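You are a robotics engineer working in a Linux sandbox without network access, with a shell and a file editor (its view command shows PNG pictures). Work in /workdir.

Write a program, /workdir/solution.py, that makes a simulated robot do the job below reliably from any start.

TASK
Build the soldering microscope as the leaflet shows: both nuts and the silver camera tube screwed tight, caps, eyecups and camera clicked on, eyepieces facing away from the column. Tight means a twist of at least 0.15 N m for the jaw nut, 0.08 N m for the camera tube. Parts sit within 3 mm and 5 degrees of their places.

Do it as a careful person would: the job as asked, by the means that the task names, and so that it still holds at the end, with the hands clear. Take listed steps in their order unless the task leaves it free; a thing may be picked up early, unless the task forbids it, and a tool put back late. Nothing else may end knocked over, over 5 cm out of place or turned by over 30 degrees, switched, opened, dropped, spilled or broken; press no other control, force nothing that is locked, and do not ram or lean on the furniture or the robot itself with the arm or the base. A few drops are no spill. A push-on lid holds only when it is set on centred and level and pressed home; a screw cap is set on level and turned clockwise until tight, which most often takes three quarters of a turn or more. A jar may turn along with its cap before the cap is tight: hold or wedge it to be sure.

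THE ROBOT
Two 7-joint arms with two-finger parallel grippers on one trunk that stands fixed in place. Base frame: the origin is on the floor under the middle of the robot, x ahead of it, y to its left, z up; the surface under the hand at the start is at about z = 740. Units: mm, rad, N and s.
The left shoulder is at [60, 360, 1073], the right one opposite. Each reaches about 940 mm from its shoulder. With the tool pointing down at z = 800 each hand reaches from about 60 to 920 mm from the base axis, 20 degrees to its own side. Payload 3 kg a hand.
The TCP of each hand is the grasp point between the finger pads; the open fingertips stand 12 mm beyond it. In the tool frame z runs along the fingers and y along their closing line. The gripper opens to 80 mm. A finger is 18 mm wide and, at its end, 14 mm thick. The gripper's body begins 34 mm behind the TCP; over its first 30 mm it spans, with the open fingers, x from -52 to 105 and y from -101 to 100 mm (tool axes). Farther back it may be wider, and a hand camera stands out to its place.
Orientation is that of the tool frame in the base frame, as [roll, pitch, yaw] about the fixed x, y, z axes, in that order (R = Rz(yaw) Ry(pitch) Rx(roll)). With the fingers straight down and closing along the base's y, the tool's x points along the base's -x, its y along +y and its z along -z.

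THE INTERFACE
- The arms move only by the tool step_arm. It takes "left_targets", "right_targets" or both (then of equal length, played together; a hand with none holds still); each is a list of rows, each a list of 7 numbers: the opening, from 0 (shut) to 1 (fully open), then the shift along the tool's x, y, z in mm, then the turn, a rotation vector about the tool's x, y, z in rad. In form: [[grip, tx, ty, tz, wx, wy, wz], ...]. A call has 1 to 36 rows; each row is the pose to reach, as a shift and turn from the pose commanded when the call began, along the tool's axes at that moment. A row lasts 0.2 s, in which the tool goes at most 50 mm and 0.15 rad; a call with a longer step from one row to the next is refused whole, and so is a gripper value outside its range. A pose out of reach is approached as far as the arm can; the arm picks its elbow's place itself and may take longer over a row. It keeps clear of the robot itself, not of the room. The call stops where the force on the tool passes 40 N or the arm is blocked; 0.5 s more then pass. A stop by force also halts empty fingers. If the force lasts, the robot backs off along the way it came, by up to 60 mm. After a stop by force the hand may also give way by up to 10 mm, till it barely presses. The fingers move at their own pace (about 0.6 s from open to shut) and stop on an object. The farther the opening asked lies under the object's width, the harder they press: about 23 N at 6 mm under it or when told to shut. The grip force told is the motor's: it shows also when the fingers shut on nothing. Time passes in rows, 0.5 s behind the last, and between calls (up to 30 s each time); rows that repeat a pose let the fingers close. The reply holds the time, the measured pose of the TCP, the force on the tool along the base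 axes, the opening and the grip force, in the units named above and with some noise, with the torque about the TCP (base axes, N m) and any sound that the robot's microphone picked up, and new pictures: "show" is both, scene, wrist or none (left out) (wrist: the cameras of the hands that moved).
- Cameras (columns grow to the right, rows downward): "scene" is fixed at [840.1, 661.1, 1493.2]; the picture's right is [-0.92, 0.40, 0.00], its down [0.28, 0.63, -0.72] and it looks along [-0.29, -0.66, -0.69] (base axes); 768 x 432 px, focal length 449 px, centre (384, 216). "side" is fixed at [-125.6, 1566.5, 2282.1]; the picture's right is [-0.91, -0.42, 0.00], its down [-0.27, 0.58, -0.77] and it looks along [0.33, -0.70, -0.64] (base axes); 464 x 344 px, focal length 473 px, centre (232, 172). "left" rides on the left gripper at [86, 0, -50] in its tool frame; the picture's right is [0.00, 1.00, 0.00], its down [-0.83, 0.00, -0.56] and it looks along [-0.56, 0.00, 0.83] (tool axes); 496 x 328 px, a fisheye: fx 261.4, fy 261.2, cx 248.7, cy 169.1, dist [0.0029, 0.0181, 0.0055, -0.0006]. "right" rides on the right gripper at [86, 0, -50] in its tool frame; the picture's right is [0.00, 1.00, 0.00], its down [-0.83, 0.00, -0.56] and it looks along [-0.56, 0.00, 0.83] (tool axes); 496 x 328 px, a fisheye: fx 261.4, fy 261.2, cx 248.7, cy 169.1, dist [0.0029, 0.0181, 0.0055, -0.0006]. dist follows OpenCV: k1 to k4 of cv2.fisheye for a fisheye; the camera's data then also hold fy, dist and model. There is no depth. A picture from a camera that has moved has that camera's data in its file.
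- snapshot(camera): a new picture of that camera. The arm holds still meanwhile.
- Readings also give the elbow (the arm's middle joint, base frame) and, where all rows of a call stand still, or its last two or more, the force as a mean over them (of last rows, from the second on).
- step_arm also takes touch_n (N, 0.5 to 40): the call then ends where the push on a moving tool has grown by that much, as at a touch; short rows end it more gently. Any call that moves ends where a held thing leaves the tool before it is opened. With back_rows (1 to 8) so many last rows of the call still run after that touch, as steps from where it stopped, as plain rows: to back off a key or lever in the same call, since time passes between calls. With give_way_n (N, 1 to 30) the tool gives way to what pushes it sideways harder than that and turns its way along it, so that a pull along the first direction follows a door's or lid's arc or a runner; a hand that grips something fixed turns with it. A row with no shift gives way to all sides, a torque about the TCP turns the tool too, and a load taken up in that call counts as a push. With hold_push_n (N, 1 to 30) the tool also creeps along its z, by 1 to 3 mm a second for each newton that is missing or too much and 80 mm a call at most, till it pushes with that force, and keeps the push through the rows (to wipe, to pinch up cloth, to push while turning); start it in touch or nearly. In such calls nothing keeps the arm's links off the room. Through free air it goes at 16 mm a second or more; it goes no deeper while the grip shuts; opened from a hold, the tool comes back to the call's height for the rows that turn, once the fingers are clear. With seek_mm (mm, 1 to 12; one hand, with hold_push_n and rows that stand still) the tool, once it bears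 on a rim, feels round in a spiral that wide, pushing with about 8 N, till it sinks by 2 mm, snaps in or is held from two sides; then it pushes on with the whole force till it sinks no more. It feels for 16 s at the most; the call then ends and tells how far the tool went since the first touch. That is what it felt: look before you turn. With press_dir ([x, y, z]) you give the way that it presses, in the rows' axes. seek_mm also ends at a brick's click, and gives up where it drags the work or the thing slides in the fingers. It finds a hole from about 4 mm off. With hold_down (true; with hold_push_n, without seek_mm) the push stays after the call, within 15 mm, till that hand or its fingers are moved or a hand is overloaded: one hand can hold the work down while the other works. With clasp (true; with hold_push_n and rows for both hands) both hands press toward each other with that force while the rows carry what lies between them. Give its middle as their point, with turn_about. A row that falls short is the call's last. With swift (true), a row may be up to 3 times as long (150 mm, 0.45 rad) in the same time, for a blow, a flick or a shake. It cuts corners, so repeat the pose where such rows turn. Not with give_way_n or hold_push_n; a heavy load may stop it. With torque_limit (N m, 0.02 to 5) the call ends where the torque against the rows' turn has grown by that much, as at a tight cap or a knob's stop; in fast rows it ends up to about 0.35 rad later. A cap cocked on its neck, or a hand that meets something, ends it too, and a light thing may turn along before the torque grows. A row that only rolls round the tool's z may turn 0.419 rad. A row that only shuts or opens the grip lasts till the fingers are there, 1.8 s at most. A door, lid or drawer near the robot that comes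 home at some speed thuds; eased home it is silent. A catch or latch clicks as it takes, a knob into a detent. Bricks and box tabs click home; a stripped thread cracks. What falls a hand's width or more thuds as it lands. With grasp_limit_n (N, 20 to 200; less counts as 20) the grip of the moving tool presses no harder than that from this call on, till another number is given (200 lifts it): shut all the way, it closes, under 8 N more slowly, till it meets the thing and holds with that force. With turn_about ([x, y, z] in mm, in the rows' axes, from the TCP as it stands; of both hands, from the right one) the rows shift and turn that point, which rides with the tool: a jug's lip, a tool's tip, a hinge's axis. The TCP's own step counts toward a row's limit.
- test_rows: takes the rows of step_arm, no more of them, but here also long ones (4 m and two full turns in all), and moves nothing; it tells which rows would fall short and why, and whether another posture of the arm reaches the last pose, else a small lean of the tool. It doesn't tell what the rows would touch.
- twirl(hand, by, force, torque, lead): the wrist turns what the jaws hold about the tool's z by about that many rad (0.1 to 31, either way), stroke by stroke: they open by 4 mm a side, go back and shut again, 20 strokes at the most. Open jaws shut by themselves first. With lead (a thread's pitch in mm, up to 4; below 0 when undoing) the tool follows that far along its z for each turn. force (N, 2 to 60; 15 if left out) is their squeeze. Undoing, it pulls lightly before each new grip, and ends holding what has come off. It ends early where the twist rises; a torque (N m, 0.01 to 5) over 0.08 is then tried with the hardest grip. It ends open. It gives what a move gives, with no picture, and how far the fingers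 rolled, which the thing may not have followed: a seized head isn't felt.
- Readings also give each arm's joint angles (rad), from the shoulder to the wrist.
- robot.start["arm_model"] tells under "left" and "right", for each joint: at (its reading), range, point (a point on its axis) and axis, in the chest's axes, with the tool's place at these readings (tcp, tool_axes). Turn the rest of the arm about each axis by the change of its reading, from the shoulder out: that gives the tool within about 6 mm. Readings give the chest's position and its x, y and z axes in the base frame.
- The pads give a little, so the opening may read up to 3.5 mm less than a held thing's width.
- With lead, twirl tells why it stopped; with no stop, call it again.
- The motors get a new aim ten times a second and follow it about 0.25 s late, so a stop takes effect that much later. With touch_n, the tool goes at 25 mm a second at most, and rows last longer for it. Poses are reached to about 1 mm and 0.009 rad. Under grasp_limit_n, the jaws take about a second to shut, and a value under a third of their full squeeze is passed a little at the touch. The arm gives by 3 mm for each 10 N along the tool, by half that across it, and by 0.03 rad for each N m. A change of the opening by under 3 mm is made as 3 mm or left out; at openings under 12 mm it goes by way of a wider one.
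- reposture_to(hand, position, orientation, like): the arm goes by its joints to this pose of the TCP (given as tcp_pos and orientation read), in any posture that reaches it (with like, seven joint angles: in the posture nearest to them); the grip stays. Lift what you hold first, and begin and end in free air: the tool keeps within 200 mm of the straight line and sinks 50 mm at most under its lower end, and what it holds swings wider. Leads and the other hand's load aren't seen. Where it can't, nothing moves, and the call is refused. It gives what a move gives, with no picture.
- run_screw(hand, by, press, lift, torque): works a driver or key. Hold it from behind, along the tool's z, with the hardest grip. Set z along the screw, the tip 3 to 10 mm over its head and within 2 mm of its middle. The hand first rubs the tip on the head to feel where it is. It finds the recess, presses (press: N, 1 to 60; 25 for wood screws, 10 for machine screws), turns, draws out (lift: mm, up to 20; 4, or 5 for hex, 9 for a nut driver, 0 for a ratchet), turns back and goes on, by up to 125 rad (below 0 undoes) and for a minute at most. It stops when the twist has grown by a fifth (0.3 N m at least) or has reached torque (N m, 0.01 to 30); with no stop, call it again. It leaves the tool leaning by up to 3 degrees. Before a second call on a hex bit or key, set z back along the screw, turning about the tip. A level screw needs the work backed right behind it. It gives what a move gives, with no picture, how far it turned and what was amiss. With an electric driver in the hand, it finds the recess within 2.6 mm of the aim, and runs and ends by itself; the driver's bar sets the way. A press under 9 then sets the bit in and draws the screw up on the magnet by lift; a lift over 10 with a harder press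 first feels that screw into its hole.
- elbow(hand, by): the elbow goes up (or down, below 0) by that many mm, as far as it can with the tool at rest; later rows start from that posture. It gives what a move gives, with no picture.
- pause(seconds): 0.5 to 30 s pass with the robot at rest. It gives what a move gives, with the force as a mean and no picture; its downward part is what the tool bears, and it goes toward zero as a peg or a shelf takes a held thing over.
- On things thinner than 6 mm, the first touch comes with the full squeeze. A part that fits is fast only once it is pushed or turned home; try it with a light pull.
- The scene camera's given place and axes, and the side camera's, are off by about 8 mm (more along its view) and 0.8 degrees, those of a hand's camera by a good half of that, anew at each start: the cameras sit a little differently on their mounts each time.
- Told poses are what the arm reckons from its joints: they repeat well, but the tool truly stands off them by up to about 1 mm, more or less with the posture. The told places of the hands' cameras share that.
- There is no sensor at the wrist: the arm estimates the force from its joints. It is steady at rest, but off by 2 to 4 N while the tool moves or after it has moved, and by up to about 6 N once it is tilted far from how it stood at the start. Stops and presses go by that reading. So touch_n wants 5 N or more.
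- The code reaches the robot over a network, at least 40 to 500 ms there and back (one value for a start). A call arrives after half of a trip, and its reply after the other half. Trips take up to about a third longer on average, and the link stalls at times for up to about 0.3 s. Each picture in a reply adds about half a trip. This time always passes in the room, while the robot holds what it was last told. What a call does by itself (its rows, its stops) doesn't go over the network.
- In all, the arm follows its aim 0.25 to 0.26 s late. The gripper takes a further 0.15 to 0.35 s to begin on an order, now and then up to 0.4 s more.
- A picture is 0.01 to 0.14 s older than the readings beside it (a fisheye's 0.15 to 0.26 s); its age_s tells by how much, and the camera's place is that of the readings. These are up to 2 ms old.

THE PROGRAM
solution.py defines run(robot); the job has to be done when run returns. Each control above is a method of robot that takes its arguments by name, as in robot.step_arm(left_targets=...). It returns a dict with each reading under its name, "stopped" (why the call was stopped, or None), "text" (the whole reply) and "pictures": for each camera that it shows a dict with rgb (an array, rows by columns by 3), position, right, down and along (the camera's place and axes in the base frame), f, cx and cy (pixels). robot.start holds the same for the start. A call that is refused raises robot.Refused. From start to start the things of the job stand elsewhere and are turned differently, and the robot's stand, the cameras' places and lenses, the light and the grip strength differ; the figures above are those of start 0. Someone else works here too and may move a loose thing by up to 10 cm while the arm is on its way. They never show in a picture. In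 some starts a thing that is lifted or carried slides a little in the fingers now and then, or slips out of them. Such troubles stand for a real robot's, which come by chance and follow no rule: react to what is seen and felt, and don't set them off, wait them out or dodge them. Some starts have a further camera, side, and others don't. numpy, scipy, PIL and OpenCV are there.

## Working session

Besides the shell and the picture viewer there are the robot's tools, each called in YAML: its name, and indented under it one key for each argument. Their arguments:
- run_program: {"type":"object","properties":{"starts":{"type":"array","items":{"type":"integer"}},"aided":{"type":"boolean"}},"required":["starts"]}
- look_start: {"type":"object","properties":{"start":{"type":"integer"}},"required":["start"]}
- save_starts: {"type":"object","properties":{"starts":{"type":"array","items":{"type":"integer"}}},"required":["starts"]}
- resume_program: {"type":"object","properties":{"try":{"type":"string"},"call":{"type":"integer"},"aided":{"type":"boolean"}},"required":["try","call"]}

Start 0 reads:
clock: 0.0
left_tcp_pos: [480.6, 65.3, 1043.7]
left_orientation: [-3.142, 0.0, -3.142]
left_wrist_force: [0.0, 0.0, 0.0]
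left_ft_torque: [0.0, 0.0, 0.0]
left_grip_width: 80.1
left_finger_force: 0.0
left_joint angles: [0.483, -0.072, 0.126, 2.227, 0.01, 0.986, 0.604]
left_elbow: [107.9, 322.9, 1394.1]
right_tcp_pos: [560.9, -318.2, 1078.3]
right_orientation: [3.141, -0.002, -3.142]
right_wrist_force: [0.0, 0.0, 0.0]
right_ft_torque: [0.0, 0.0, 0.0]
right_grip_width: 80.1
right_finger_force: 0.0
right_joint angles: [0.021, -0.138, 0.059, 2.208, 0.009, 1.073, 0.075]
right_elbow: [98.1, -354.1, 1397.1]
chest position: [0.1, -0.2, 1073.1]
chest axes: [[1.0, 0.0, 0.0], [0.0, 1.0, 0.0], [0.0, 0.0, 1.0]]
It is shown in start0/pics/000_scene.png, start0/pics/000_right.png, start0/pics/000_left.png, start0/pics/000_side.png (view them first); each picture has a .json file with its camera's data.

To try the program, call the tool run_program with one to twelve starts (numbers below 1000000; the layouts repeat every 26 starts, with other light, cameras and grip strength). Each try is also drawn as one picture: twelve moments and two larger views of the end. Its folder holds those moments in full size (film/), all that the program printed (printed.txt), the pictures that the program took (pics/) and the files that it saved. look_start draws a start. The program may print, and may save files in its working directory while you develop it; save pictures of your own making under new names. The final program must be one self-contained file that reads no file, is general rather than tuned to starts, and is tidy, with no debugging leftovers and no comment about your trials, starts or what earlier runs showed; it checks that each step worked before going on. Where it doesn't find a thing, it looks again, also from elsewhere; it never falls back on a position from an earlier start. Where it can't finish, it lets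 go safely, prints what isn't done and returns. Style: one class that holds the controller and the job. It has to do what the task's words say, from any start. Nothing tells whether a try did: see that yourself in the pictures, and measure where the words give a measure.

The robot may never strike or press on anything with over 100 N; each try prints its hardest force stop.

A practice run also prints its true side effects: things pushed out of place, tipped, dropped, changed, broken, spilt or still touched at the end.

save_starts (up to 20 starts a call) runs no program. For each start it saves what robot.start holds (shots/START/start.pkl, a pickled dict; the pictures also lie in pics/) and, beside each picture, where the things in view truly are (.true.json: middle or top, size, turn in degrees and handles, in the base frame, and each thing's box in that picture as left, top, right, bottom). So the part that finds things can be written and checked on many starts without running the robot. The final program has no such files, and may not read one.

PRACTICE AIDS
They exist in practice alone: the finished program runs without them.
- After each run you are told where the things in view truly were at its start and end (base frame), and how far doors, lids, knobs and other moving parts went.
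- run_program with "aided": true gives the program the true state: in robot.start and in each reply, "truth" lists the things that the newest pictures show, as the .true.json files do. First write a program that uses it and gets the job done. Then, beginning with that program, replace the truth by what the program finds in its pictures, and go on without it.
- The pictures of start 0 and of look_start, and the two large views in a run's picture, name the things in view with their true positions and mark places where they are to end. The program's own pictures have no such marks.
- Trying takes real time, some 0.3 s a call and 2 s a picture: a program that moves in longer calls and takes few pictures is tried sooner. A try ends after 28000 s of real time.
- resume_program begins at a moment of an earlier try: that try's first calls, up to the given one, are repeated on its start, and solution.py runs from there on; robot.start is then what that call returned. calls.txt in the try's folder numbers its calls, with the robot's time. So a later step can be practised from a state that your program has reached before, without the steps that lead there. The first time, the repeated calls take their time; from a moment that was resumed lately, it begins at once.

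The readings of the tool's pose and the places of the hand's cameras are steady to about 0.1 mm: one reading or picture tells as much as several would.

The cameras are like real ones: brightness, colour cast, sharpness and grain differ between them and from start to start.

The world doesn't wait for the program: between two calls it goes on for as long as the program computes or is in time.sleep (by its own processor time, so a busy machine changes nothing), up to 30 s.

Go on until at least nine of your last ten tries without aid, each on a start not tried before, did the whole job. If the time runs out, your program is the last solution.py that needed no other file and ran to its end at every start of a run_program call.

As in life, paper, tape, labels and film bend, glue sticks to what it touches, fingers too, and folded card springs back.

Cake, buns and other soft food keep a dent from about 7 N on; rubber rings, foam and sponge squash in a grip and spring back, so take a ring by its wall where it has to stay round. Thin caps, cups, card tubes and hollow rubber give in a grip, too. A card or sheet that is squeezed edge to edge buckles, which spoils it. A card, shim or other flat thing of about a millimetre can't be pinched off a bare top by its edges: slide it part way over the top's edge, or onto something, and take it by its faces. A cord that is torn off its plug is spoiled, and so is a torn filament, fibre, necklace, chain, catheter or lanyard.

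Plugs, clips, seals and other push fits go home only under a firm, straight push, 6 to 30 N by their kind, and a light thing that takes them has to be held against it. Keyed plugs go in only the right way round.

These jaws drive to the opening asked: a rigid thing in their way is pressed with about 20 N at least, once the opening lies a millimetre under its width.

```bash
cd /workdir; ls -laR . | head -50; for f in start0/pics/*.json; do echo $f; cat $f; echo; done; nproc; free -g; python3 -V; pip list 2>/dev/null
```

```text
.:
total 16
drwxr-xr-x  4 agent agent 4096 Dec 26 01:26 .
drwxr-xr-x 22 root  root  4096 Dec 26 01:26 ..
drwxr-xr-x  2 agent agent 4096 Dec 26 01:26 pics
drwxr-xr-x  3 agent agent 4096 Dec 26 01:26 start0

./pics:
total 8
drwxr-xr-x 2 agent agent 4096 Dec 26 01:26 .
drwxr-xr-x 4 agent agent 4096 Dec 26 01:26 ..

./start0:
total 12
drwxr-xr-x 3 agent agent 4096 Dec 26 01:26 .
drwxr-xr-x 4 agent agent 4096 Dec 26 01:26 ..
drwxr-xr-x 2 agent agent 4096 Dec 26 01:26 pics

./start0/pics:
total 1140
drwxr-xr-x 2 agent agent   4096 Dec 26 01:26 .
drwxr-xr-x 3 agent agent   4096 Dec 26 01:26 ..
-rw-r--r-- 1 agent agent    264 Jan  1  1970 000_left.json
-rw-r--r-- 1 agent agent 223731 Jan  1  1970 000_left.png
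-rw-r--r-- 1 agent agent    270 Jan  1  1970 000_right.json
-rw-r--r-- 1 agent agent 243479 Jan  1  1970 000_right.png
-rw-r--r-- 1 agent agent    196 Jan  1  1970 000_scene.json
-rw-r--r-- 1 agent agent 435136 Jan  1  1970 000_scene.png
-rw-r--r-- 1 agent agent    196 Jan  1  1970 000_side.json
-rw-r--r-- 1 agent agent 231162 Jan  1  1970 000_side.png
start0/pics/000_left.json
{"position": [394.7, 65.7, 1094.0], "right": [-0.0008, 1.0, -0.0], "down": [0.827, 0.0008, 0.5623], "along": [0.5623, 0.0005, -0.827], "f": 261.4, "cx": 248.7, "cy": 169.1, "fy": 261.2, "dist": [0.0029, 0.0181, 0.0055, -0.0006], "model": "fisheye", "age_s": 0.163}
start0/pics/000_right.json
{"position": [475.8, -317.8, 1128.4], "right": [-0.0011, 1.0, 0.0005], "down": [0.8282, 0.0006, 0.5604], "along": [0.5604, 0.0009, -0.8282], "f": 261.4, "cx": 248.7, "cy": 169.1, "fy": 261.2, "dist": [0.0029, 0.0181, 0.0055, -0.0006], "model": "fisheye", "age_s": 0.231}
start0/pics/000_scene.json
{"position": [840.1, 661.1, 1493.2], "right": [-0.9158, 0.4016, 0.0], "down": [0.2768, 0.6314, -0.7244], "along": [-0.2909, -0.6634, -0.6894], "f": 448.7, "cx": 384.0, "cy": 216.0, "age_s": 0.119}
start0/pics/000_side.json
{"position": [-125.6, 1566.5, 2282.1], "right": [-0.9061, -0.4231, 0.0], "down": [-0.2708, 0.58, -0.7683], "along": [0.3251, -0.6961, -0.6401], "f": 472.6, "cx": 232.0, "cy": 172.0, "age_s": 0.13}
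2
               total        used        free      shared  buff/cache   available
Mem:               3           0           3           0           0           3
Swap:              0           0           0
Python 3.13.15
```

View /workdir/start0/pics/000_scene.png

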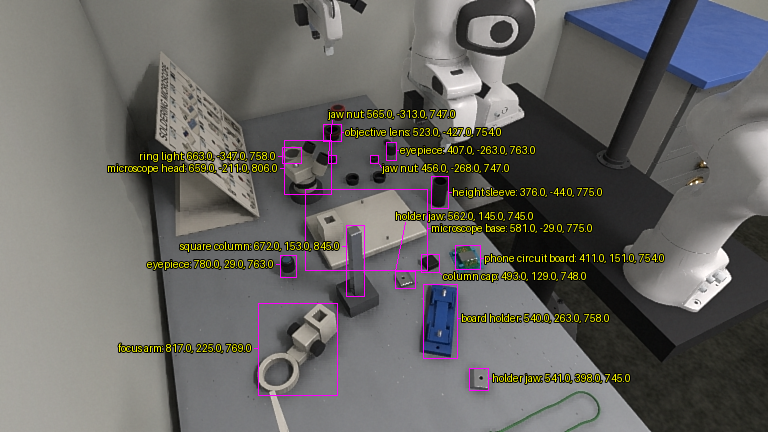

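View /workdir/start0/pics/000_right.png

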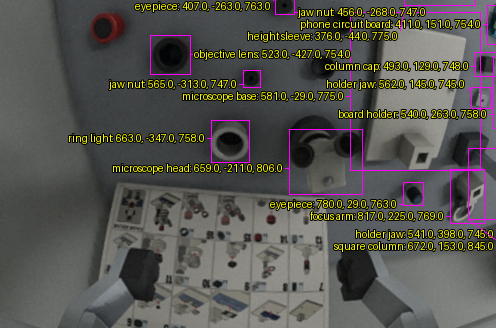

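View /workdir/start0/pics/000_left.png

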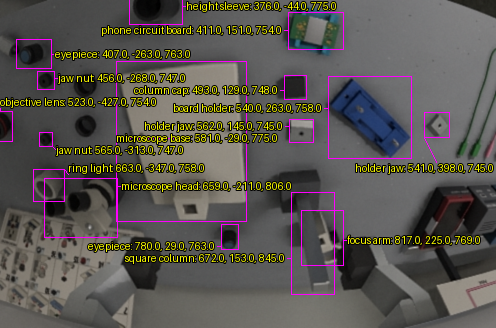

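View /workdir/start0/pics/000_side.png

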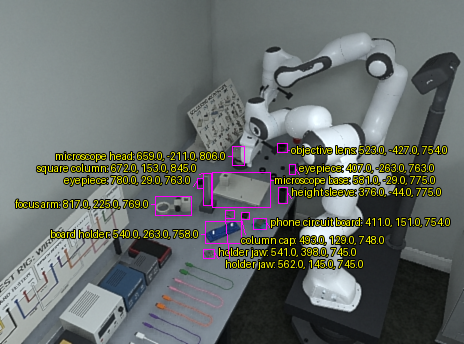

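save_starts:
  starts: [0,1,2,3,4,5,6,7,8,9,10,11,12,13,14,15,16,17,18,19]

```text
shots/0: start.pkl, pics/000_scene.true.json, pics/000_right.true.json, pics/000_left.true.json, pics/000_side.true.json
shots/1: start.pkl, pics/000_scene.true.json, pics/000_right.true.json, pics/000_left.true.json, pics/000_side.true.json
shots/2: start.pkl, pics/000_scene.true.json, pics/000_right.true.json, pics/000_left.true.json, pics/000_side.true.json
shots/3: start.pkl, pics/000_scene.true.json, pics/000_right.true.json, pics/000_left.true.json, pics/000_side.true.json
shots/4: start.pkl, pics/000_scene.true.json, pics/000_right.true.json, pics/000_left.true.json, pics/000_side.true.json
shots/5: start.pkl, pics/000_scene.true.json, pics/000_right.true.json, pics/000_left.true.json, pics/000_side.true.json
shots/6: start.pkl, pics/000_scene.true.json, pics/000_right.true.json, pics/000_left.true.json, pics/000_side.true.json
shots/7: start.pkl, pics/000_scene.true.json, pics/000_right.true.json, pics/000_left.true.json, pics/000_side.true.json
shots/8: start.pkl, pics/000_scene.true.json, pics/000_right.true.json, pics/000_left.true.json, pics/000_side.true.json
shots/9: start.pkl, pics/000_scene.true.json, pics/000_right.true.json, pics/000_left.true.json, pics/000_side.true.json
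shots/10: start.pkl, pics/000_scene.true.json, pics/000_right.true.json, pics/000_left.true.json, pics/000_side.true.json
shots/11: start.pkl, pics/000_scene.true.json, pics/000_right.true.json, pics/000_left.true.json, pics/000_side.true.json
shots/12: start.pkl, pics/000_scene.true.json, pics/000_right.true.json, pics/000_left.true.json, pics/000_side.true.json
shots/13: start.pkl, pics/000_scene.true.json, pics/000_right.true.json, pics/000_left.true.json, pics/000_side.true.json
shots/14: start.pkl, pics/000_scene.true.json, pics/000_right.true.json, pics/000_left.true.json, pics/000_side.true.json
shots/15: start.pkl, pics/000_scene.true.json, pics/000_right.true.json, pics/000_left.true.json, pics/000_side.true.json
shots/16: start.pkl, pics/000_scene.true.json, pics/000_right.true.json, pics/000_left.true.json, pics/000_side.true.json
shots/17: start.pkl, pics/000_scene.true.json, pics/000_right.true.json, pics/000_left.true.json, pics/000_side.true.json
shots/18: start.pkl, pics/000_scene.true.json, pics/000_right.true.json, pics/000_left.true.json, pics/000_side.true.json
shots/19: start.pkl, pics/000_scene.true.json, pics/000_right.true.json, pics/000_left.true.json, pics/000_side.true.json
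```

save_starts:
  starts: [20,21,22,23,24,25]

```text
shots/20: start.pkl, pics/000_scene.true.json, pics/000_right.true.json, pics/000_left.true.json, pics/000_side.true.json
shots/21: start.pkl, pics/000_scene.true.json, pics/000_right.true.json, pics/000_left.true.json, pics/000_side.true.json
shots/22: start.pkl, pics/000_scene.true.json, pics/000_right.true.json, pics/000_left.true.json, pics/000_side.true.json
shots/23: start.pkl, pics/000_scene.true.json, pics/000_right.true.json, pics/000_left.true.json, pics/000_side.true.json
shots/24: start.pkl, pics/000_scene.true.json, pics/000_right.true.json, pics/000_left.true.json, pics/000_side.true.json
shots/25: start.pkl, pics/000_scene.true.json, pics/000_right.true.json, pics/000_left.true.json, pics/000_side.true.json
```

```bash
cd /workdir; ls shots/0 shots/0/pics; cat shots/0/pics/000_scene.true.json; python3 -c "
import pickle
d=pickle.load(open('shots/0/start.pkl','rb'))
for k,v in d.items():
    if k=='pictures':
        for c,p in v.items(): print(c,{kk:(vv if kk!='rgb' else vv.shape) for kk,vv in p.items()})
    else: print(k,':',v)
"
```

```text
shots/0:
pics
start.pkl

shots/0/pics:
000_left.json
000_left.png
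000_left.true.json
000_right.json
000_right.png
000_right.true.json
000_scene.json
000_scene.png
000_scene.true.json
000_side.json
000_side.png
000_side.true.json
{"time_s": 0.0, "things": [{"name": "microscope base", "centre": [581.0, -29.0, 775.0], "size": [170.0, 240.0, 70.0], "yaw": -87.0, "tilt": 0, "foot_top_z": [740.0, 810.0], "box": [305, 189, 427, 270]}, {"name": "board holder", "centre": [540.0, 263.0, 758.0], "size": [154.0, 52.0, 36.0], "yaw": 55.0, "tilt": 0, "foot_top_z": [740.0, 776.0], "box": [423, 284, 457, 358]}, {"name": "phone circuit board", "centre": [411.0, 151.0, 754.0], "size": [62.0, 34.0, 4.0], "yaw": -99.0, "tilt": 0, "foot_top_z": [752.0, 756.0], "box": [455, 245, 480, 269]}, {"name": "holder jaw", "centre": [541.0, 398.0, 745.0], "size": [32.0, 34.0, 10.0], "yaw": 149.0, "tilt": 0, "foot_top_z": [740.0, 750.0], "box": [469, 368, 488, 390]}, {"name": "holder jaw", "centre": [562.0, 145.0, 745.0], "size": [32.0, 34.0, 10.0], "yaw": -2.0, "tilt": 0, "foot_top_z": [740.0, 750.0], "box": [395, 271, 415, 288]}, {"name": "square column", "centre": [672.0, 153.0, 845.0], "size": [20.0, 20.0, 200.0], "yaw": -84.0, "tilt": 0, "foot_top_z": [745.0, 945.0], "box": [346, 225, 364, 296]}, {"name": "height sleeve", "centre": [376.0, -44.0, 775.0], "size": [37.0, 37.0, 70.0], "yaw": -113.0, "tilt": 0, "foot_top_z": [740.0, 810.0], "box": [431, 176, 448, 208]}, {"name": "focus arm", "centre": [817.0, 225.0, 769.0], "size": [72.0, 165.0, 58.0], "yaw": 118.0, "tilt": 0, "foot_top_z": [740.0, 798.0], "box": [258, 303, 337, 395]}, {"name": "ring light", "centre": [663.0, -347.0, 758.0], "size": [59.0, 59.0, 37.0], "yaw": -34.0, "tilt": 0, "foot_top_z": [740.0, 777.0], "box": [282, 147, 301, 163]}, {"name": "objective lens", "centre": [523.0, -427.0, 754.0], "size":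 [52.0, 52.0, 29.0], "yaw": -87.0, "tilt": 0, "foot_top_z": [740.0, 769.0], "box": [323, 124, 341, 141]}, {"name": "microscope head", "centre": [659.0, -211.0, 806.0], "size": [96.0, 98.0, 124.0], "yaw": -75.0, "tilt": 0, "foot_top_z": [744.0, 868.0], "box": [284, 140, 331, 194]}, {"name": "eyepiece", "centre": [780.0, 29.0, 763.0], "size": [30.0, 30.0, 47.0], "yaw": -21.0, "tilt": 0, "foot_top_z": [740.0, 787.0], "box": [280, 255, 296, 277]}, {"name": "eyepiece", "centre": [407.0, -263.0, 763.0], "size": [30.0, 30.0, 47.0], "yaw": -179.0, "tilt": 0, "foot_top_z": [740.0, 787.0], "box": [386, 142, 396, 160]}, {"name": "jaw nut", "centre": [565.0, -313.0, 747.0], "size": [24.0, 24.0, 14.0], "yaw": 55.0, "tilt": 0, "foot_top_z": [740.0, 754.0], "box": [328, 155, 336, 163]}, {"name": "jaw nut", "centre": [456.0, -268.0, 747.0], "size": [24.0, 24.0, 14.0], "yaw": -110.0, "tilt": 0, "foot_top_z": [740.0, 754.0], "box": [370, 155, 378, 163]}, {"name": "column cap", "centre": [493.0, 129.0, 748.0], "size": [28.0, 28.0, 16.0], "yaw": 97.0, "tilt": 0, "foot_top_z": [740.0, 756.0], "box": [421, 254, 439, 272]}]}stopped : None
text : clock: 0.0
left_tcp_pos: [480.6, 65.3, 1043.7]
left_orientation: [-3.142, 0.0, -3.142]
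left_wrist_force: [0.0, 0.0, 0.0]
left_ft_torque: [0.0, 0.0, 0.0]
left_grip_width: 80.1
left_finger_force: 0.0
left_joint angles: [0.483, -0.072, 0.126, 2.227, 0.01, 0.986, 0.604]
left_elbow: [107.9, 322.9, 1394.1]
right_tcp_pos: [560.9, -318.2, 1078.3]
right_orientation: [3.141, -0.002, -3.142]
right_wrist_force: [0.0, 0.0, 0.0]
right_ft_torque: [0.0, 0.0, 0.0]
right_grip_width: 80.1
right_finger_force: 0.0
right_joint angles: [0.021, -0.138, 0.059, 2.208, 0.009, 1.073, 0.075]
right_elbow: [98.1, -354.1, 1397.1]
chest position: [0.1, -0.2, 1073.1]
chest axes: [[1.0, 0.0, 0.0], [0.0, 1.0, 0.0], [0.0, 0.0, 1.0]]
clock : 0.0
left_tcp_pos : [480.6, 65.3, 1043.7]
left_orientation : [-3.142, 0.0, -3.142]
left_wrist_force : [0.0, 0.0, 0.0]
left_ft_torque : [0.0, 0.0, 0.0]
left_grip_width : 80.1
left_finger_force : 0.0
left_joint angles : [0.483, -0.072, 0.126, 2.227, 0.01, 0.986, 0.604]
left_elbow : [107.9, 322.9, 1394.1]
right_tcp_pos : [560.9, -318.2, 1078.3]
right_orientation : [3.141, -0.002, -3.142]
right_wrist_force : [0.0, 0.0, 0.0]
right_ft_torque : [0.0, 0.0, 0.0]
right_grip_width : 80.1
right_finger_force : 0.0
right_joint angles : [0.021, -0.138, 0.059, 2.208, 0.009, 1.073, 0.075]
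right_elbow : [98.1, -354.1, 1397.1]
chest position : [0.1, -0.2, 1073.1]
chest axes : [[1.0, 0.0, 0.0], [0.0, 1.0, 0.0], [0.0, 0.0, 1.0]]
scene {'position': array([ 840.1,  661.1, 1493.2]), 'right': array([-0.9158,  0.4016,  0.    ]), 'down': array([ 0.2768,  0.6314, -0.7244]), 'along': array([-0.2909, -0.6634, -0.6894]), 'f': 448.7, 'cx': 384.0, 'cy': 216.0, 'age_s': 0.119, 'rgb': (432, 768, 3)}
right {'position': array([ 475.8, -317.8, 1128.4]), 'right': array([-1.1e-03,  1.0e+00,  5.0e-04]), 'down': array([8.282e-01, 6.000e-04, 5.604e-01]), 'along': array([ 0.5604,  0.0009, -0.8282]), 'f': 261.4, 'cx': 248.7, 'cy': 169.1, 'fy': 261.2, 'dist': array([ 0.0029,  0.0181,  0.0055, -0.0006]), 'model': 'fisheye', 'age_s': 0.231, 'rgb': (328, 496, 3)}
left {'position': array([ 394.7,   65.7, 1094. ]), 'right': array([-8.e-04,  1.e+00, -0.e+00]), 'down': array([8.270e-01, 8.000e-04, 5.623e-01]), 'along': array([ 5.623e-01,  5.000e-04, -8.270e-01]), 'f': 261.4, 'cx': 248.7, 'cy': 169.1, 'fy': 261.2, 'dist': array([ 0.0029,  0.0181,  0.0055, -0.0006]), 'model': 'fisheye', 'age_s': 0.163, 'rgb': (328, 496, 3)}
side {'position': array([-125.6, 1566.5, 2282.1]), 'right': array([-0.9061, -0.4231,  0.    ]), 'down': array([-0.2708,  0.58  , -0.7683]), 'along': array([ 0.3251, -0.6961, -0.6401]), 'f': 472.6, 'cx': 232.0, 'cy': 172.0, 'age_s': 0.13, 'rgb': (344, 464, 3)}
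arm_model : {'left': {'at': [0.48311, -0.07138, 0.12636, 2.22687, 0.01134, 0.98559, 0.60319], 'range': [[-2.86234, 2.86234], [-1.72788, 1.72788], [-2.86234, 2.86234], [0.10472, 3.03687], [-2.86234, 2.86234], [-0.57596, 3.12414], [-3.64774, 2.07694]], 'point': [[60.0, 360.0, 0.0], [60.0, 360.0, 0.0], [40.0, 370.5, 315.2], [107.5, 323.3, 321.0], [408.2, 115.2, 177.7], [408.2, 115.2, 177.7], [480.6, 65.3, 70.7]], 'axis': [[0.0, 0.0, -1.0], [0.4645, 0.8856, 0.0], [0.0632, -0.0331, -0.9975], [0.5721, 0.8202, 0.009], [-0.6865, 0.4728, 0.5524], [0.567, 0.8237, -0.0004], [0.0003, 0.0003, 1.0]], 'slides': [False, False, False, False, False, False, False], 'tcp': [480.6, 65.2, -29.3], 'tool_axes': [[-1.0, -0.0003, 0.0003], [-0.0003, 1.0, -0.0003], [-0.0003, -0.0003, -1.0]]}, 'right': {'at': [0.02112, -0.13736, 0.05986, 2.20802, 0.00942, 1.07303, 0.07575], 'range': [[-2.86234, 2.86234], [-1.72788, 1.72788], [-2.86234, 2.86234], [0.10472, 3.03687], [-2.86234, 2.86234], [-0.57596, 3.12414], [-3.64774, 2.07694]], 'point': [[60.0, -360.0, 0.0], [60.0, -360.0, 0.0], [16.8, -360.9, 313.0], [98.2, -354.2, 324.3], [473.6, -324.9, 212.6], [473.6, -324.9, 212.6], [561.1, -318.2, 105.4]], 'axis': [[0.0, 0.0, 1.0], [-0.0212, 0.9998, 0.0], [-0.1368, -0.0029, 0.9906], [-0.0805, 0.9967, -0.0082], [0.875, 0.0667, -0.4795], [-0.076, 0.9971, 0.0], [-0.0023, -0.0001, -1.0]], 'slides': [False, False, False, False, False, False, False], 'tcp': [560.9, -318.2, 5.4], 'tool_axes': [[-1.0, -0.0003, 0.0023], [-0.0003, 1.0, -0.0001], [-0.0023, -0.0001, -1.0]]}}
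```

```bash
cd /workdir; mkdir -p tools view; cat > tools/up.py <<'E'
import sys, cv2
src,dst=sys.argv[1:3]; s=float(sys.argv[3])
im=cv2.imread(src)
if len(sys.argv)>4:
    x0,y0,x1,y1=map(int,sys.argv[4:8]); im=im[y0:y1,x0:x1]
cv2.imwrite(dst,cv2.resize(im,None,fx=s,fy=s,interpolation=cv2.INTER_CUBIC))
E
python3 tools/up.py shots/0/pics/000_scene.png view/a.png 3 130 40 530 432; python3 tools/up.py shots/0/pics/000_right.png view/b.png 3;python3 tools/up.py shots/0/pics/000_left.png view/c.png 3
```

```text
(no output)
```

View /workdir/view/a.png

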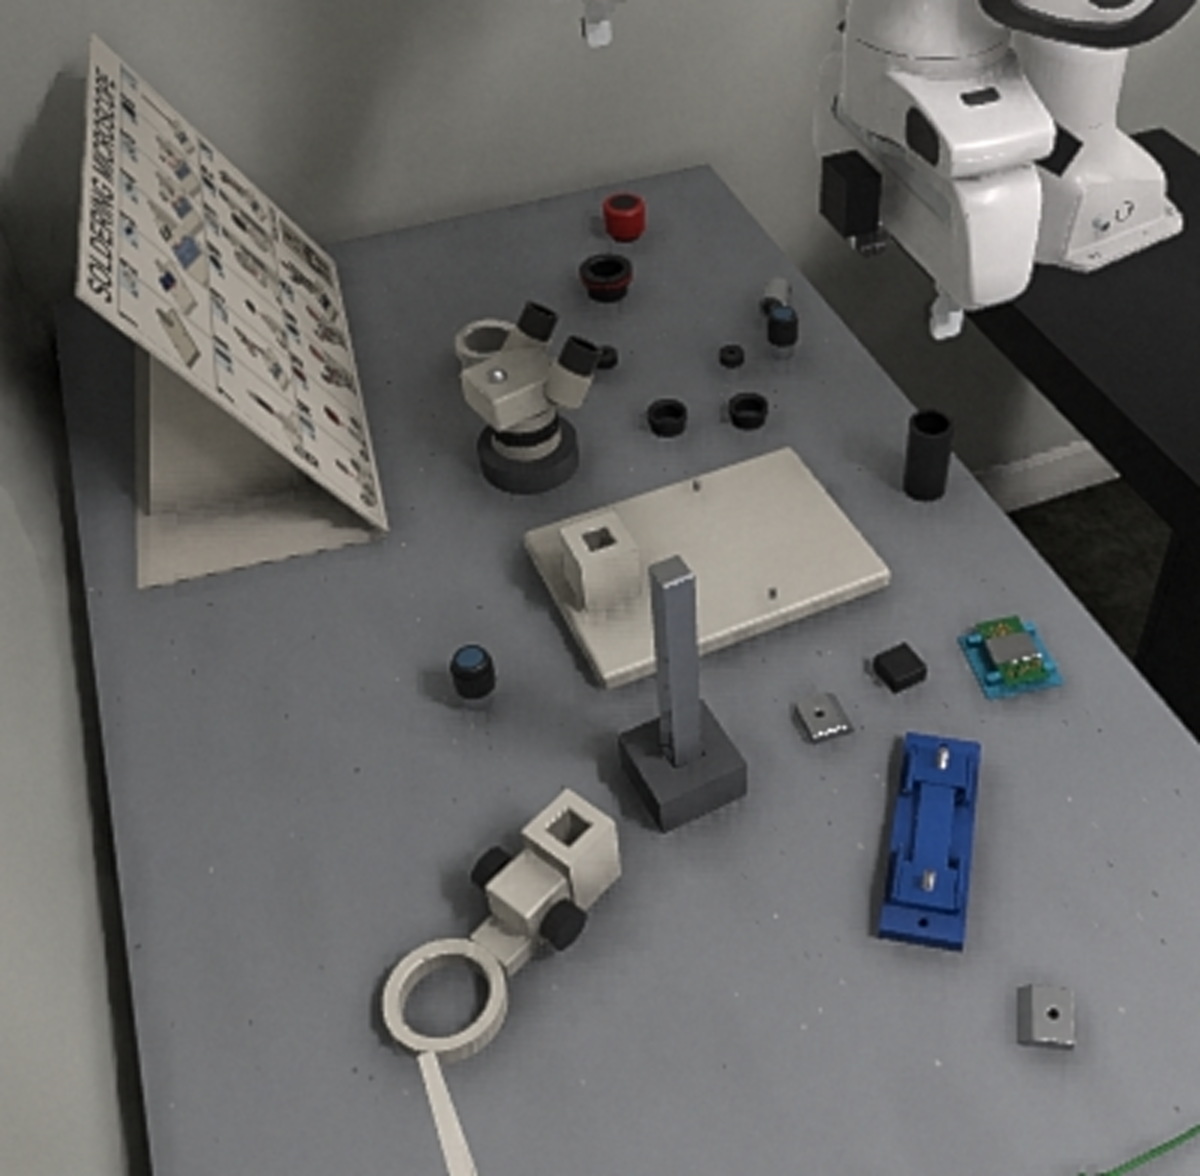

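View /workdir/view/b.png

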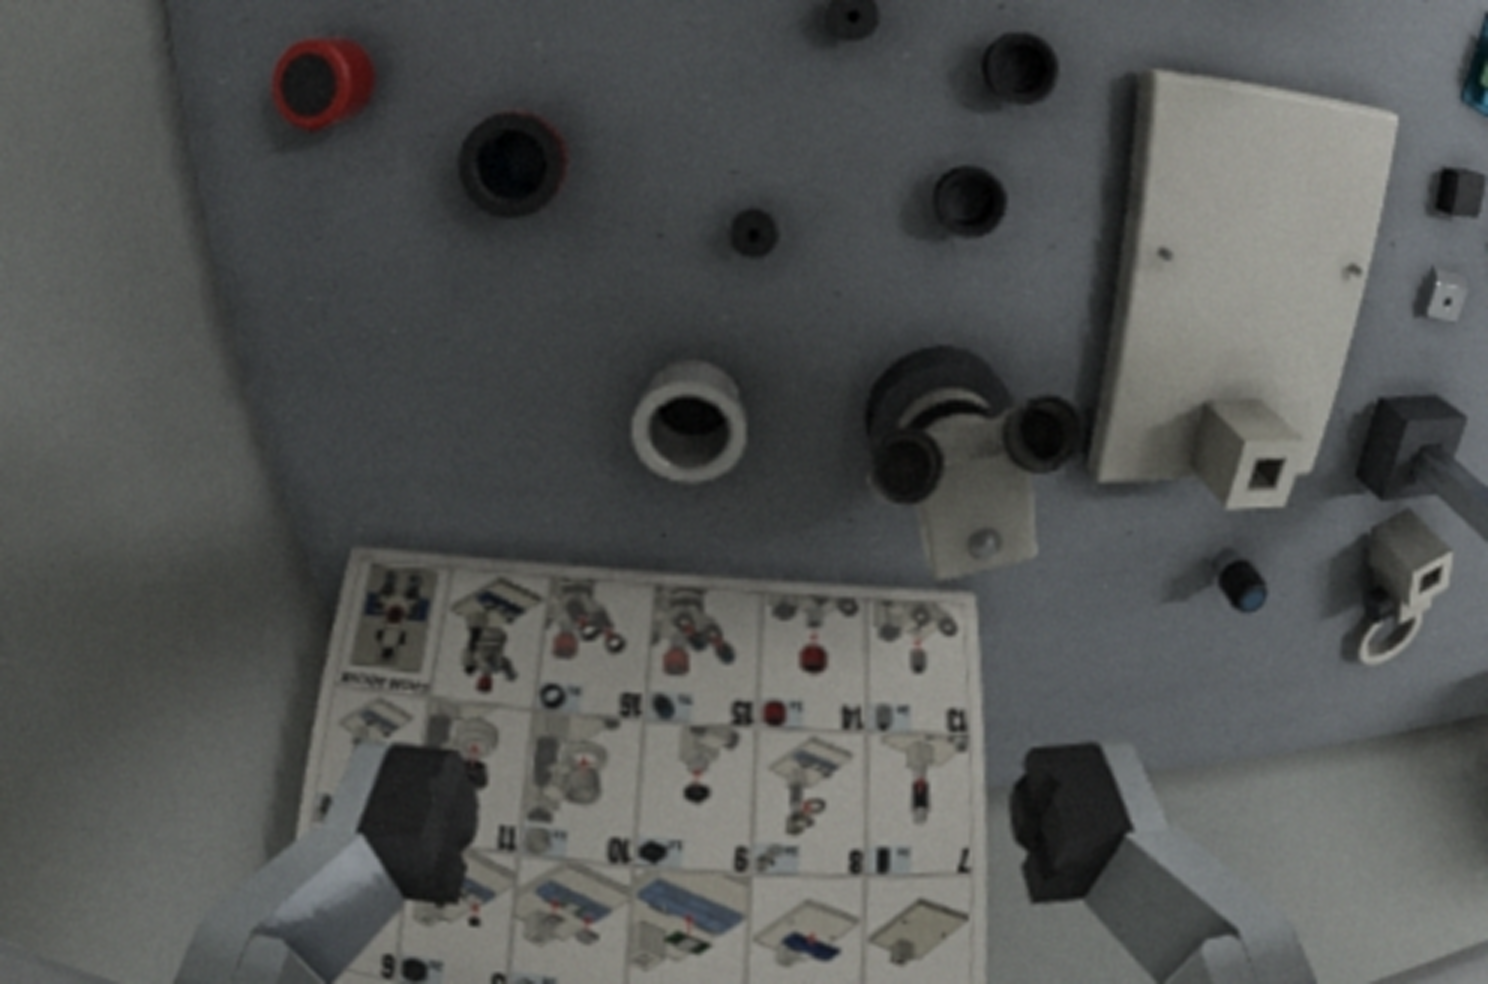

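View /workdir/view/c.png

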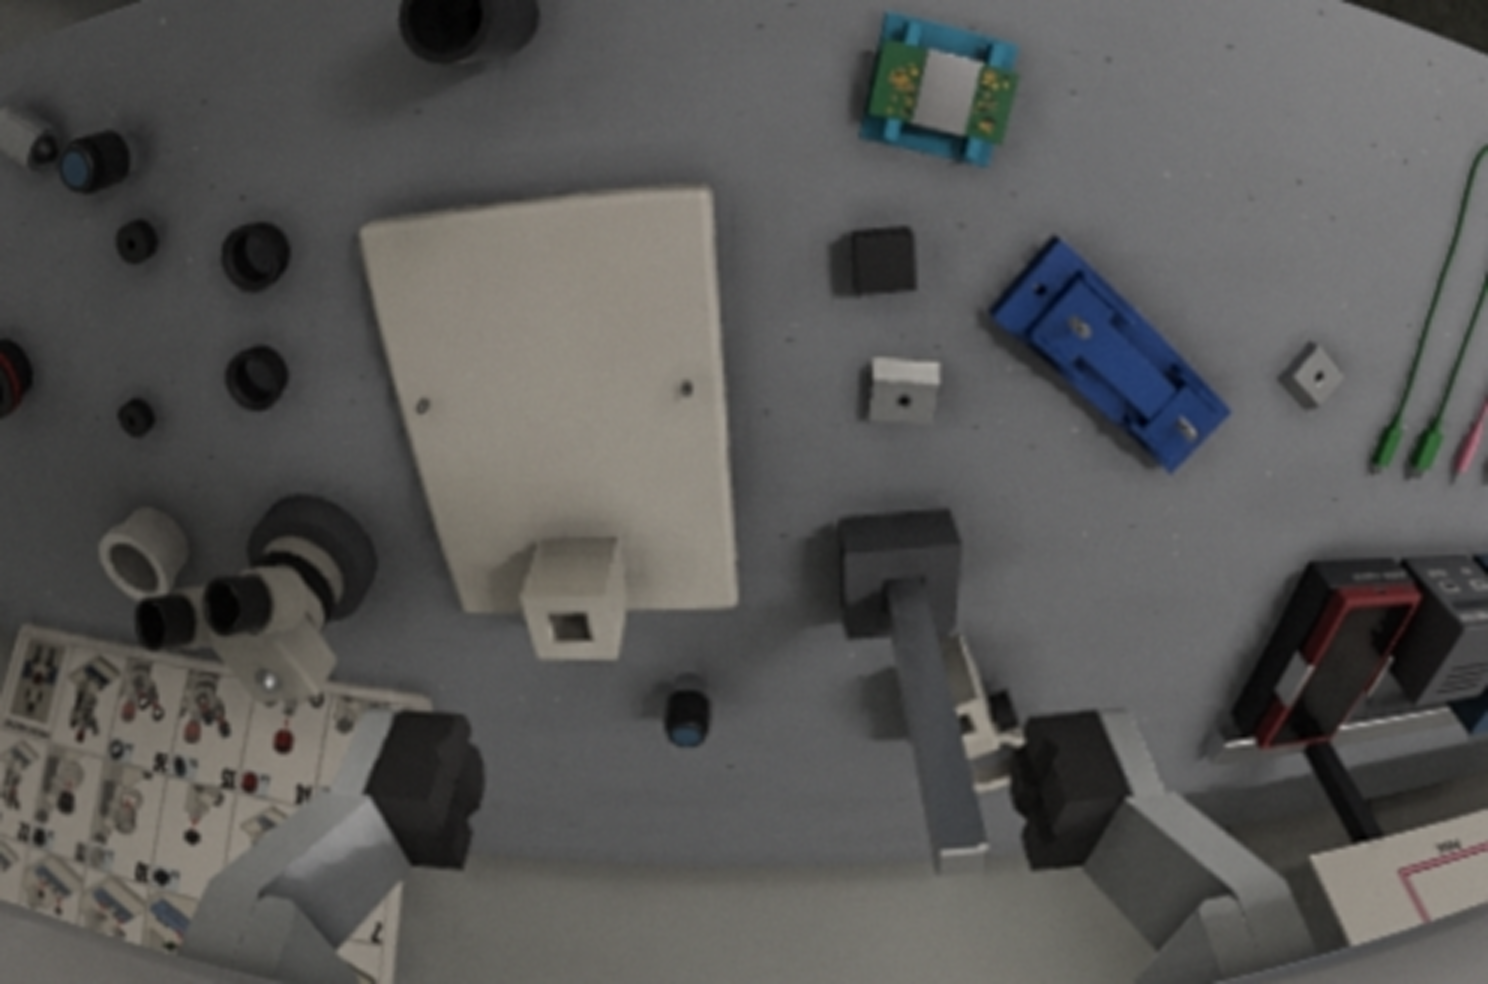

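```bash
cd /workdir; cat > tools/mont.py <<'E'
import sys, cv2, numpy as np
# usage: mont.py out cols scale files...
out=sys.argv[1]; cols=int(sys.argv[2]); s=float(sys.argv[3]); fs=sys.argv[4:]
ims=[]
for f in fs:
    im=cv2.imread(f)
    if im is None: continue
    im=cv2.resize(im,None,fx=s,fy=s,interpolation=cv2.INTER_CUBIC if s>1 else cv2.INTER_AREA)
    cv2.putText(im,f[-34:],(2,12),cv2.FONT_HERSHEY_SIMPLEX,0.4,(0,255,255),1)
    ims.append(im)
h=max(i.shape[0] for i in ims); w=max(i.shape[1] for i in ims)
rows=(len(ims)+cols-1)//cols
M=np.zeros((rows*h,cols*w,3),np.uint8)
for k,i in enumerate(ims):
    M[k//cols*h:k//cols*h+i.shape[0],k%cols*w:k%cols*w+i.shape[1]]=i
cv2.imwrite(out,M)
E
python3 tools/mont.py view/a.png 2 1 shots/{1,2,3,4,5,6}/pics/000_scene.png; python3 tools/mont.py view/b.png 2 1 shots/{7,8,9,10,11,12}/pics/000_scene.png
python3 - <<'E'
import json,glob,pickle
for s in range(26):
    T={}
    for f in glob.glob(f'shots/{s}/pics/*.true.json'):
        for t in json.load(open(f))['things']:
            T[(t['name'],tuple(t['centre']))]=t
    d=pickle.load(open(f'shots/{s}/start.pkl','rb'))
    print(s,len(T),list(d['pictures']),d['left_tcp_pos'],d['right_tcp_pos'],d['chest position'],[ (t['centre'],t['yaw']) for k,t in T.items() if k[0]=='microscope base'], d['pictures']['scene']['position'])
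names=set()
for f in glob.glob(f'shots/*/pics/*.true.json'):
    for t in json.load(open(f))['things']:
        names.add((t['name'],tuple(t['size']),tuple(k for k in t)))
for n in sorted(names): print(n)
E
```

```text
0 16 ['scene', 'right', 'left', 'side'] [480.6, 65.3, 1043.7] [560.9, -318.2, 1078.3] [0.1, -0.2, 1073.1] [([581.0, -29.0, 775.0], -87.0)] [ 840.1  661.1 1493.2]
1 16 ['scene', 'right', 'left', 'side'] [666.4, 138.7, 1089.0] [432.3, -302.0, 1001.9] [-0.2, 0.1, 1073.0] [([629.0, 16.0, 775.0], -95.0)] [ -36.3 1017.5 1570.4]
2 16 ['scene', 'right', 'left', 'side'] [665.3, 115.2, 1087.7] [576.5, -357.3, 1004.5] [0.1, -0.0, 1073.0] [([566.0, 10.0, 775.0], -87.0)] [ 226.8  997.6 1686.1]
3 16 ['scene', 'right', 'left', 'side'] [503.8, 108.1, 1088.5] [422.4, -326.4, 1089.1] [0.1, 0.0, 1073.1] [([641.0, -67.0, 775.0], -87.0)] [ 273.4  775.5 1401.4]
4 16 ['scene', 'right', 'left', 'side'] [480.4, 66.8, 1023.5] [446.4, -371.0, 1027.9] [0.0, -0.1, 1073.2] [([727.0, 10.0, 775.0], -89.0)] [ 164.9  775.2 1477.9]
5 16 ['scene', 'right', 'left', 'side'] [562.2, 126.7, 1074.2] [401.2, -352.5, 1042.8] [-0.2, -0.1, 1072.8] [([550.0, -35.0, 775.0], -89.0)] [ -36.7  905.  1635.8]
6 16 ['scene', 'right', 'left', 'side'] [563.0, 35.2, 1058.7] [547.7, -380.6, 1058.0] [0.1, -0.0, 1072.9] [([648.0, -57.0, 775.0], -88.0)] [ 923.7  455.4 1660.6]
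7 16 ['scene', 'right', 'left', 'side'] [575.1, 221.0, 1048.5] [576.6, -231.8, 1008.3] [-0.0, 0.1, 1073.1] [([663.0, 62.0, 775.0], -93.0)] [ 970.4  849.3 1431. ]
8 16 ['scene', 'right', 'left', 'side'] [535.6, 255.7, 1014.4] [652.0, -201.9, 1012.1] [0.1, -0.1, 1072.9] [([607.0, 55.0, 775.0], -96.0)] [ 949.2  804.6 1485.4]
9 16 ['scene', 'right', 'left', 'side'] [498.5, 186.8, 1057.6] [527.7, -322.7, 1073.4] [0.1, 0.1, 1073.1] [([649.0, 65.0, 775.0], -90.0)] [ 850.4  567.3 1619.7]
10 16 ['scene', 'right', 'left', 'side'] [561.5, 173.1, 1058.8] [474.9, -319.1, 1035.5] [0.0, 0.0, 1072.9] [([697.0, -65.0, 775.0], -94.0)] [ 844.4  548.7 1602.2]
11 16 ['scene', 'right', 'left', 'side'] [538.9, 251.3, 1071.4] [488.1, -218.2, 1074.7] [0.1, 0.1, 1073.1] [([713.0, 60.0, 775.0], -90.0)] [1001.5 1020.9 1848.2]
12 16 ['scene', 'right', 'left', 'side'] [560.5, 134.5, 1031.2] [523.1, -265.5, 1010.9] [-0.0, 0.1, 1073.0] [([693.0, 17.0, 775.0], -87.0)] [ 466.5  908.5 1447. ]
13 16 ['scene', 'right', 'left', 'side'] [677.2, 133.4, 1033.6] [482.0, -289.5, 1017.0] [-0.1, 0.1, 1073.0] [([641.0, -34.0, 775.0], -84.0)] [ 182.4  657.4 1440.3]
14 16 ['scene', 'right', 'left', 'side'] [483.9, 222.1, 1029.6] [568.0, -197.7, 1068.6] [-0.0, 0.0, 1073.0] [([750.0, 49.0, 775.0], -92.0)] [ 770.1  844.6 1544. ]
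15 16 ['scene', 'right', 'left', 'side'] [627.3, 215.6, 1043.1] [488.5, -197.9, 996.1] [0.1, 0.2, 1073.1] [([626.0, 69.0, 775.0], -93.0)] [   9.7  672.1 1462.8]
16 16 ['scene', 'right', 'left', 'side'] [640.6, 200.3, 1023.7] [534.4, -307.5, 1051.1] [0.1, -0.1, 1072.9] [([594.0, -46.0, 775.0], -84.0)] [ 942.   518.8 1604.6]
17 16 ['scene', 'right', 'left', 'side'] [575.6, 140.0, 1025.6] [596.0, -252.5, 1003.3] [-0.2, -0.1, 1072.9] [([499.0, 35.0, 775.0], -90.0)] [  23.3  664.7 1487.6]
18 16 ['scene', 'right', 'left', 'side'] [537.1, 207.6, 1078.5] [612.8, -270.1, 1082.2] [-0.0, 0.0, 1073.0] [([700.0, 65.0, 775.0], -99.0)] [ -53.6 1382.4 1749.3]
19 16 ['scene', 'right', 'left', 'side'] [513.2, 156.1, 1093.5] [511.2, -284.8, 1072.3] [-0.0, 0.1, 1073.1] [([535.0, 26.0, 775.0], -90.0)] [ 201.8  716.2 1576.9]
20 16 ['scene', 'right', 'left', 'side'] [593.2, 214.9, 1046.3] [459.4, -330.7, 1064.5] [-0.0, -0.1, 1073.0] [([547.0, 4.0, 775.0], -96.0)] [ 822.  -471.2 1719.3]
21 16 ['scene', 'right', 'left', 'side'] [588.8, 135.0, 1052.5] [549.9, -282.7, 1005.5] [0.0, 0.0, 1073.1] [([629.0, -19.0, 775.0], -90.0)] [ 601.9 1098.6 1594.5]
22 16 ['scene', 'right', 'left', 'side'] [549.5, 322.4, 1073.9] [561.6, -180.8, 1053.0] [-0.0, -0.2, 1073.0] [([617.0, 71.0, 775.0], -91.0)] [ 879.   624.6 1634.5]
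23 16 ['scene', 'right', 'left', 'side'] [622.9, 263.5, 1003.1] [597.2, -295.2, 1088.6] [0.1, 0.0, 1072.8] [([558.0, 12.0, 775.0], -96.0)] [ 186.  1055.6 1653. ]
24 16 ['scene', 'right', 'left', 'side'] [519.6, 226.7, 1057.6] [543.2, -223.2, 1086.2] [-0.0, -0.1, 1072.9] [([716.0, 47.0, 775.0], 87.0)] [ 289.   851.5 1395.2]
25 16 ['scene', 'right', 'left', 'side'] [661.2, 196.9, 1039.1] [516.9, -376.8, 1070.0] [-0.1, 0.1, 1073.0] [([560.0, -3.0, 775.0], -84.0)] [  30.6  744.7 1456.9]
('board holder', (154.0, 52.0, 36.0), ('name', 'centre', 'size', 'yaw', 'tilt', 'foot_top_z'))
('board holder', (154.0, 52.0, 36.0), ('name', 'centre', 'size', 'yaw', 'tilt', 'foot_top_z', 'box'))
('column cap', (28.0, 28.0, 16.0), ('name', 'centre', 'size', 'yaw', 'tilt', 'foot_top_z'))
('column cap', (28.0, 28.0, 16.0), ('name', 'centre', 'size', 'yaw', 'tilt', 'foot_top_z', 'box'))
('eyepiece', (30.0, 30.0, 47.0), ('name', 'centre', 'size', 'yaw', 'tilt', 'foot_top_z'))
('eyepiece', (30.0, 30.0, 47.0), ('name', 'centre', 'size', 'yaw', 'tilt', 'foot_top_z', 'box'))
('focus arm', (72.0, 165.0, 58.0), ('name', 'centre', 'size', 'yaw', 'tilt', 'foot_top_z'))
('focus arm', (72.0, 165.0, 58.0), ('name', 'centre', 'size', 'yaw', 'tilt', 'foot_top_z', 'box'))
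('height sleeve', (37.0, 37.0, 70.0), ('name', 'centre', 'size', 'yaw', 'tilt', 'foot_top_z'))
('height sleeve', (37.0, 37.0, 70.0), ('name', 'centre', 'size', 'yaw', 'tilt', 'foot_top_z', 'box'))
('holder jaw', (32.0, 34.0, 10.0), ('name', 'centre', 'size', 'yaw', 'tilt', 'foot_top_z'))
('holder jaw', (32.0, 34.0, 10.0), ('name', 'centre', 'size', 'yaw', 'tilt', 'foot_top_z', 'box'))
('jaw nut', (24.0, 24.0, 14.0), ('name', 'centre', 'size', 'yaw', 'tilt', 'foot_top_z'))
('jaw nut', (24.0, 24.0, 14.0), ('name', 'centre', 'size', 'yaw', 'tilt', 'foot_top_z', 'box'))
('microscope base', (170.0, 240.0, 70.0), ('name', 'centre', 'size', 'yaw', 'tilt', 'foot_top_z', 'box'))
('microscope head', (96.0, 98.0, 124.0), ('name', 'centre', 'size', 'yaw', 'tilt', 'foot_top_z'))
('microscope head', (96.0, 98.0, 124.0), ('name', 'centre', 'size', 'yaw', 'tilt', 'foot_top_z', 'box'))
('objective lens', (52.0, 52.0, 29.0), ('name', 'centre', 'size', 'yaw', 'tilt', 'foot_top_z'))
('objective lens', (52.0, 52.0, 29.0), ('name', 'centre', 'size', 'yaw', 'tilt', 'foot_top_z', 'box'))
('phone circuit board', (62.0, 34.0, 4.0), ('name', 'centre', 'size', 'yaw', 'tilt', 'foot_top_z'))
('phone circuit board', (62.0, 34.0, 4.0), ('name', 'centre', 'size', 'yaw', 'tilt', 'foot_top_z', 'box'))
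('ring light', (59.0, 59.0, 37.0), ('name', 'centre', 'size', 'yaw', 'tilt', 'foot_top_z'))
('ring light', (59.0, 59.0, 37.0), ('name', 'centre', 'size', 'yaw', 'tilt', 'foot_top_z', 'box'))
('square column', (20.0, 20.0, 200.0), ('name', 'centre', 'size', 'yaw', 'tilt', 'foot_top_z'))
('square column', (20.0, 20.0, 200.0), ('name', 'centre', 'size', 'yaw', 'tilt', 'foot_top_z', 'box'))
```

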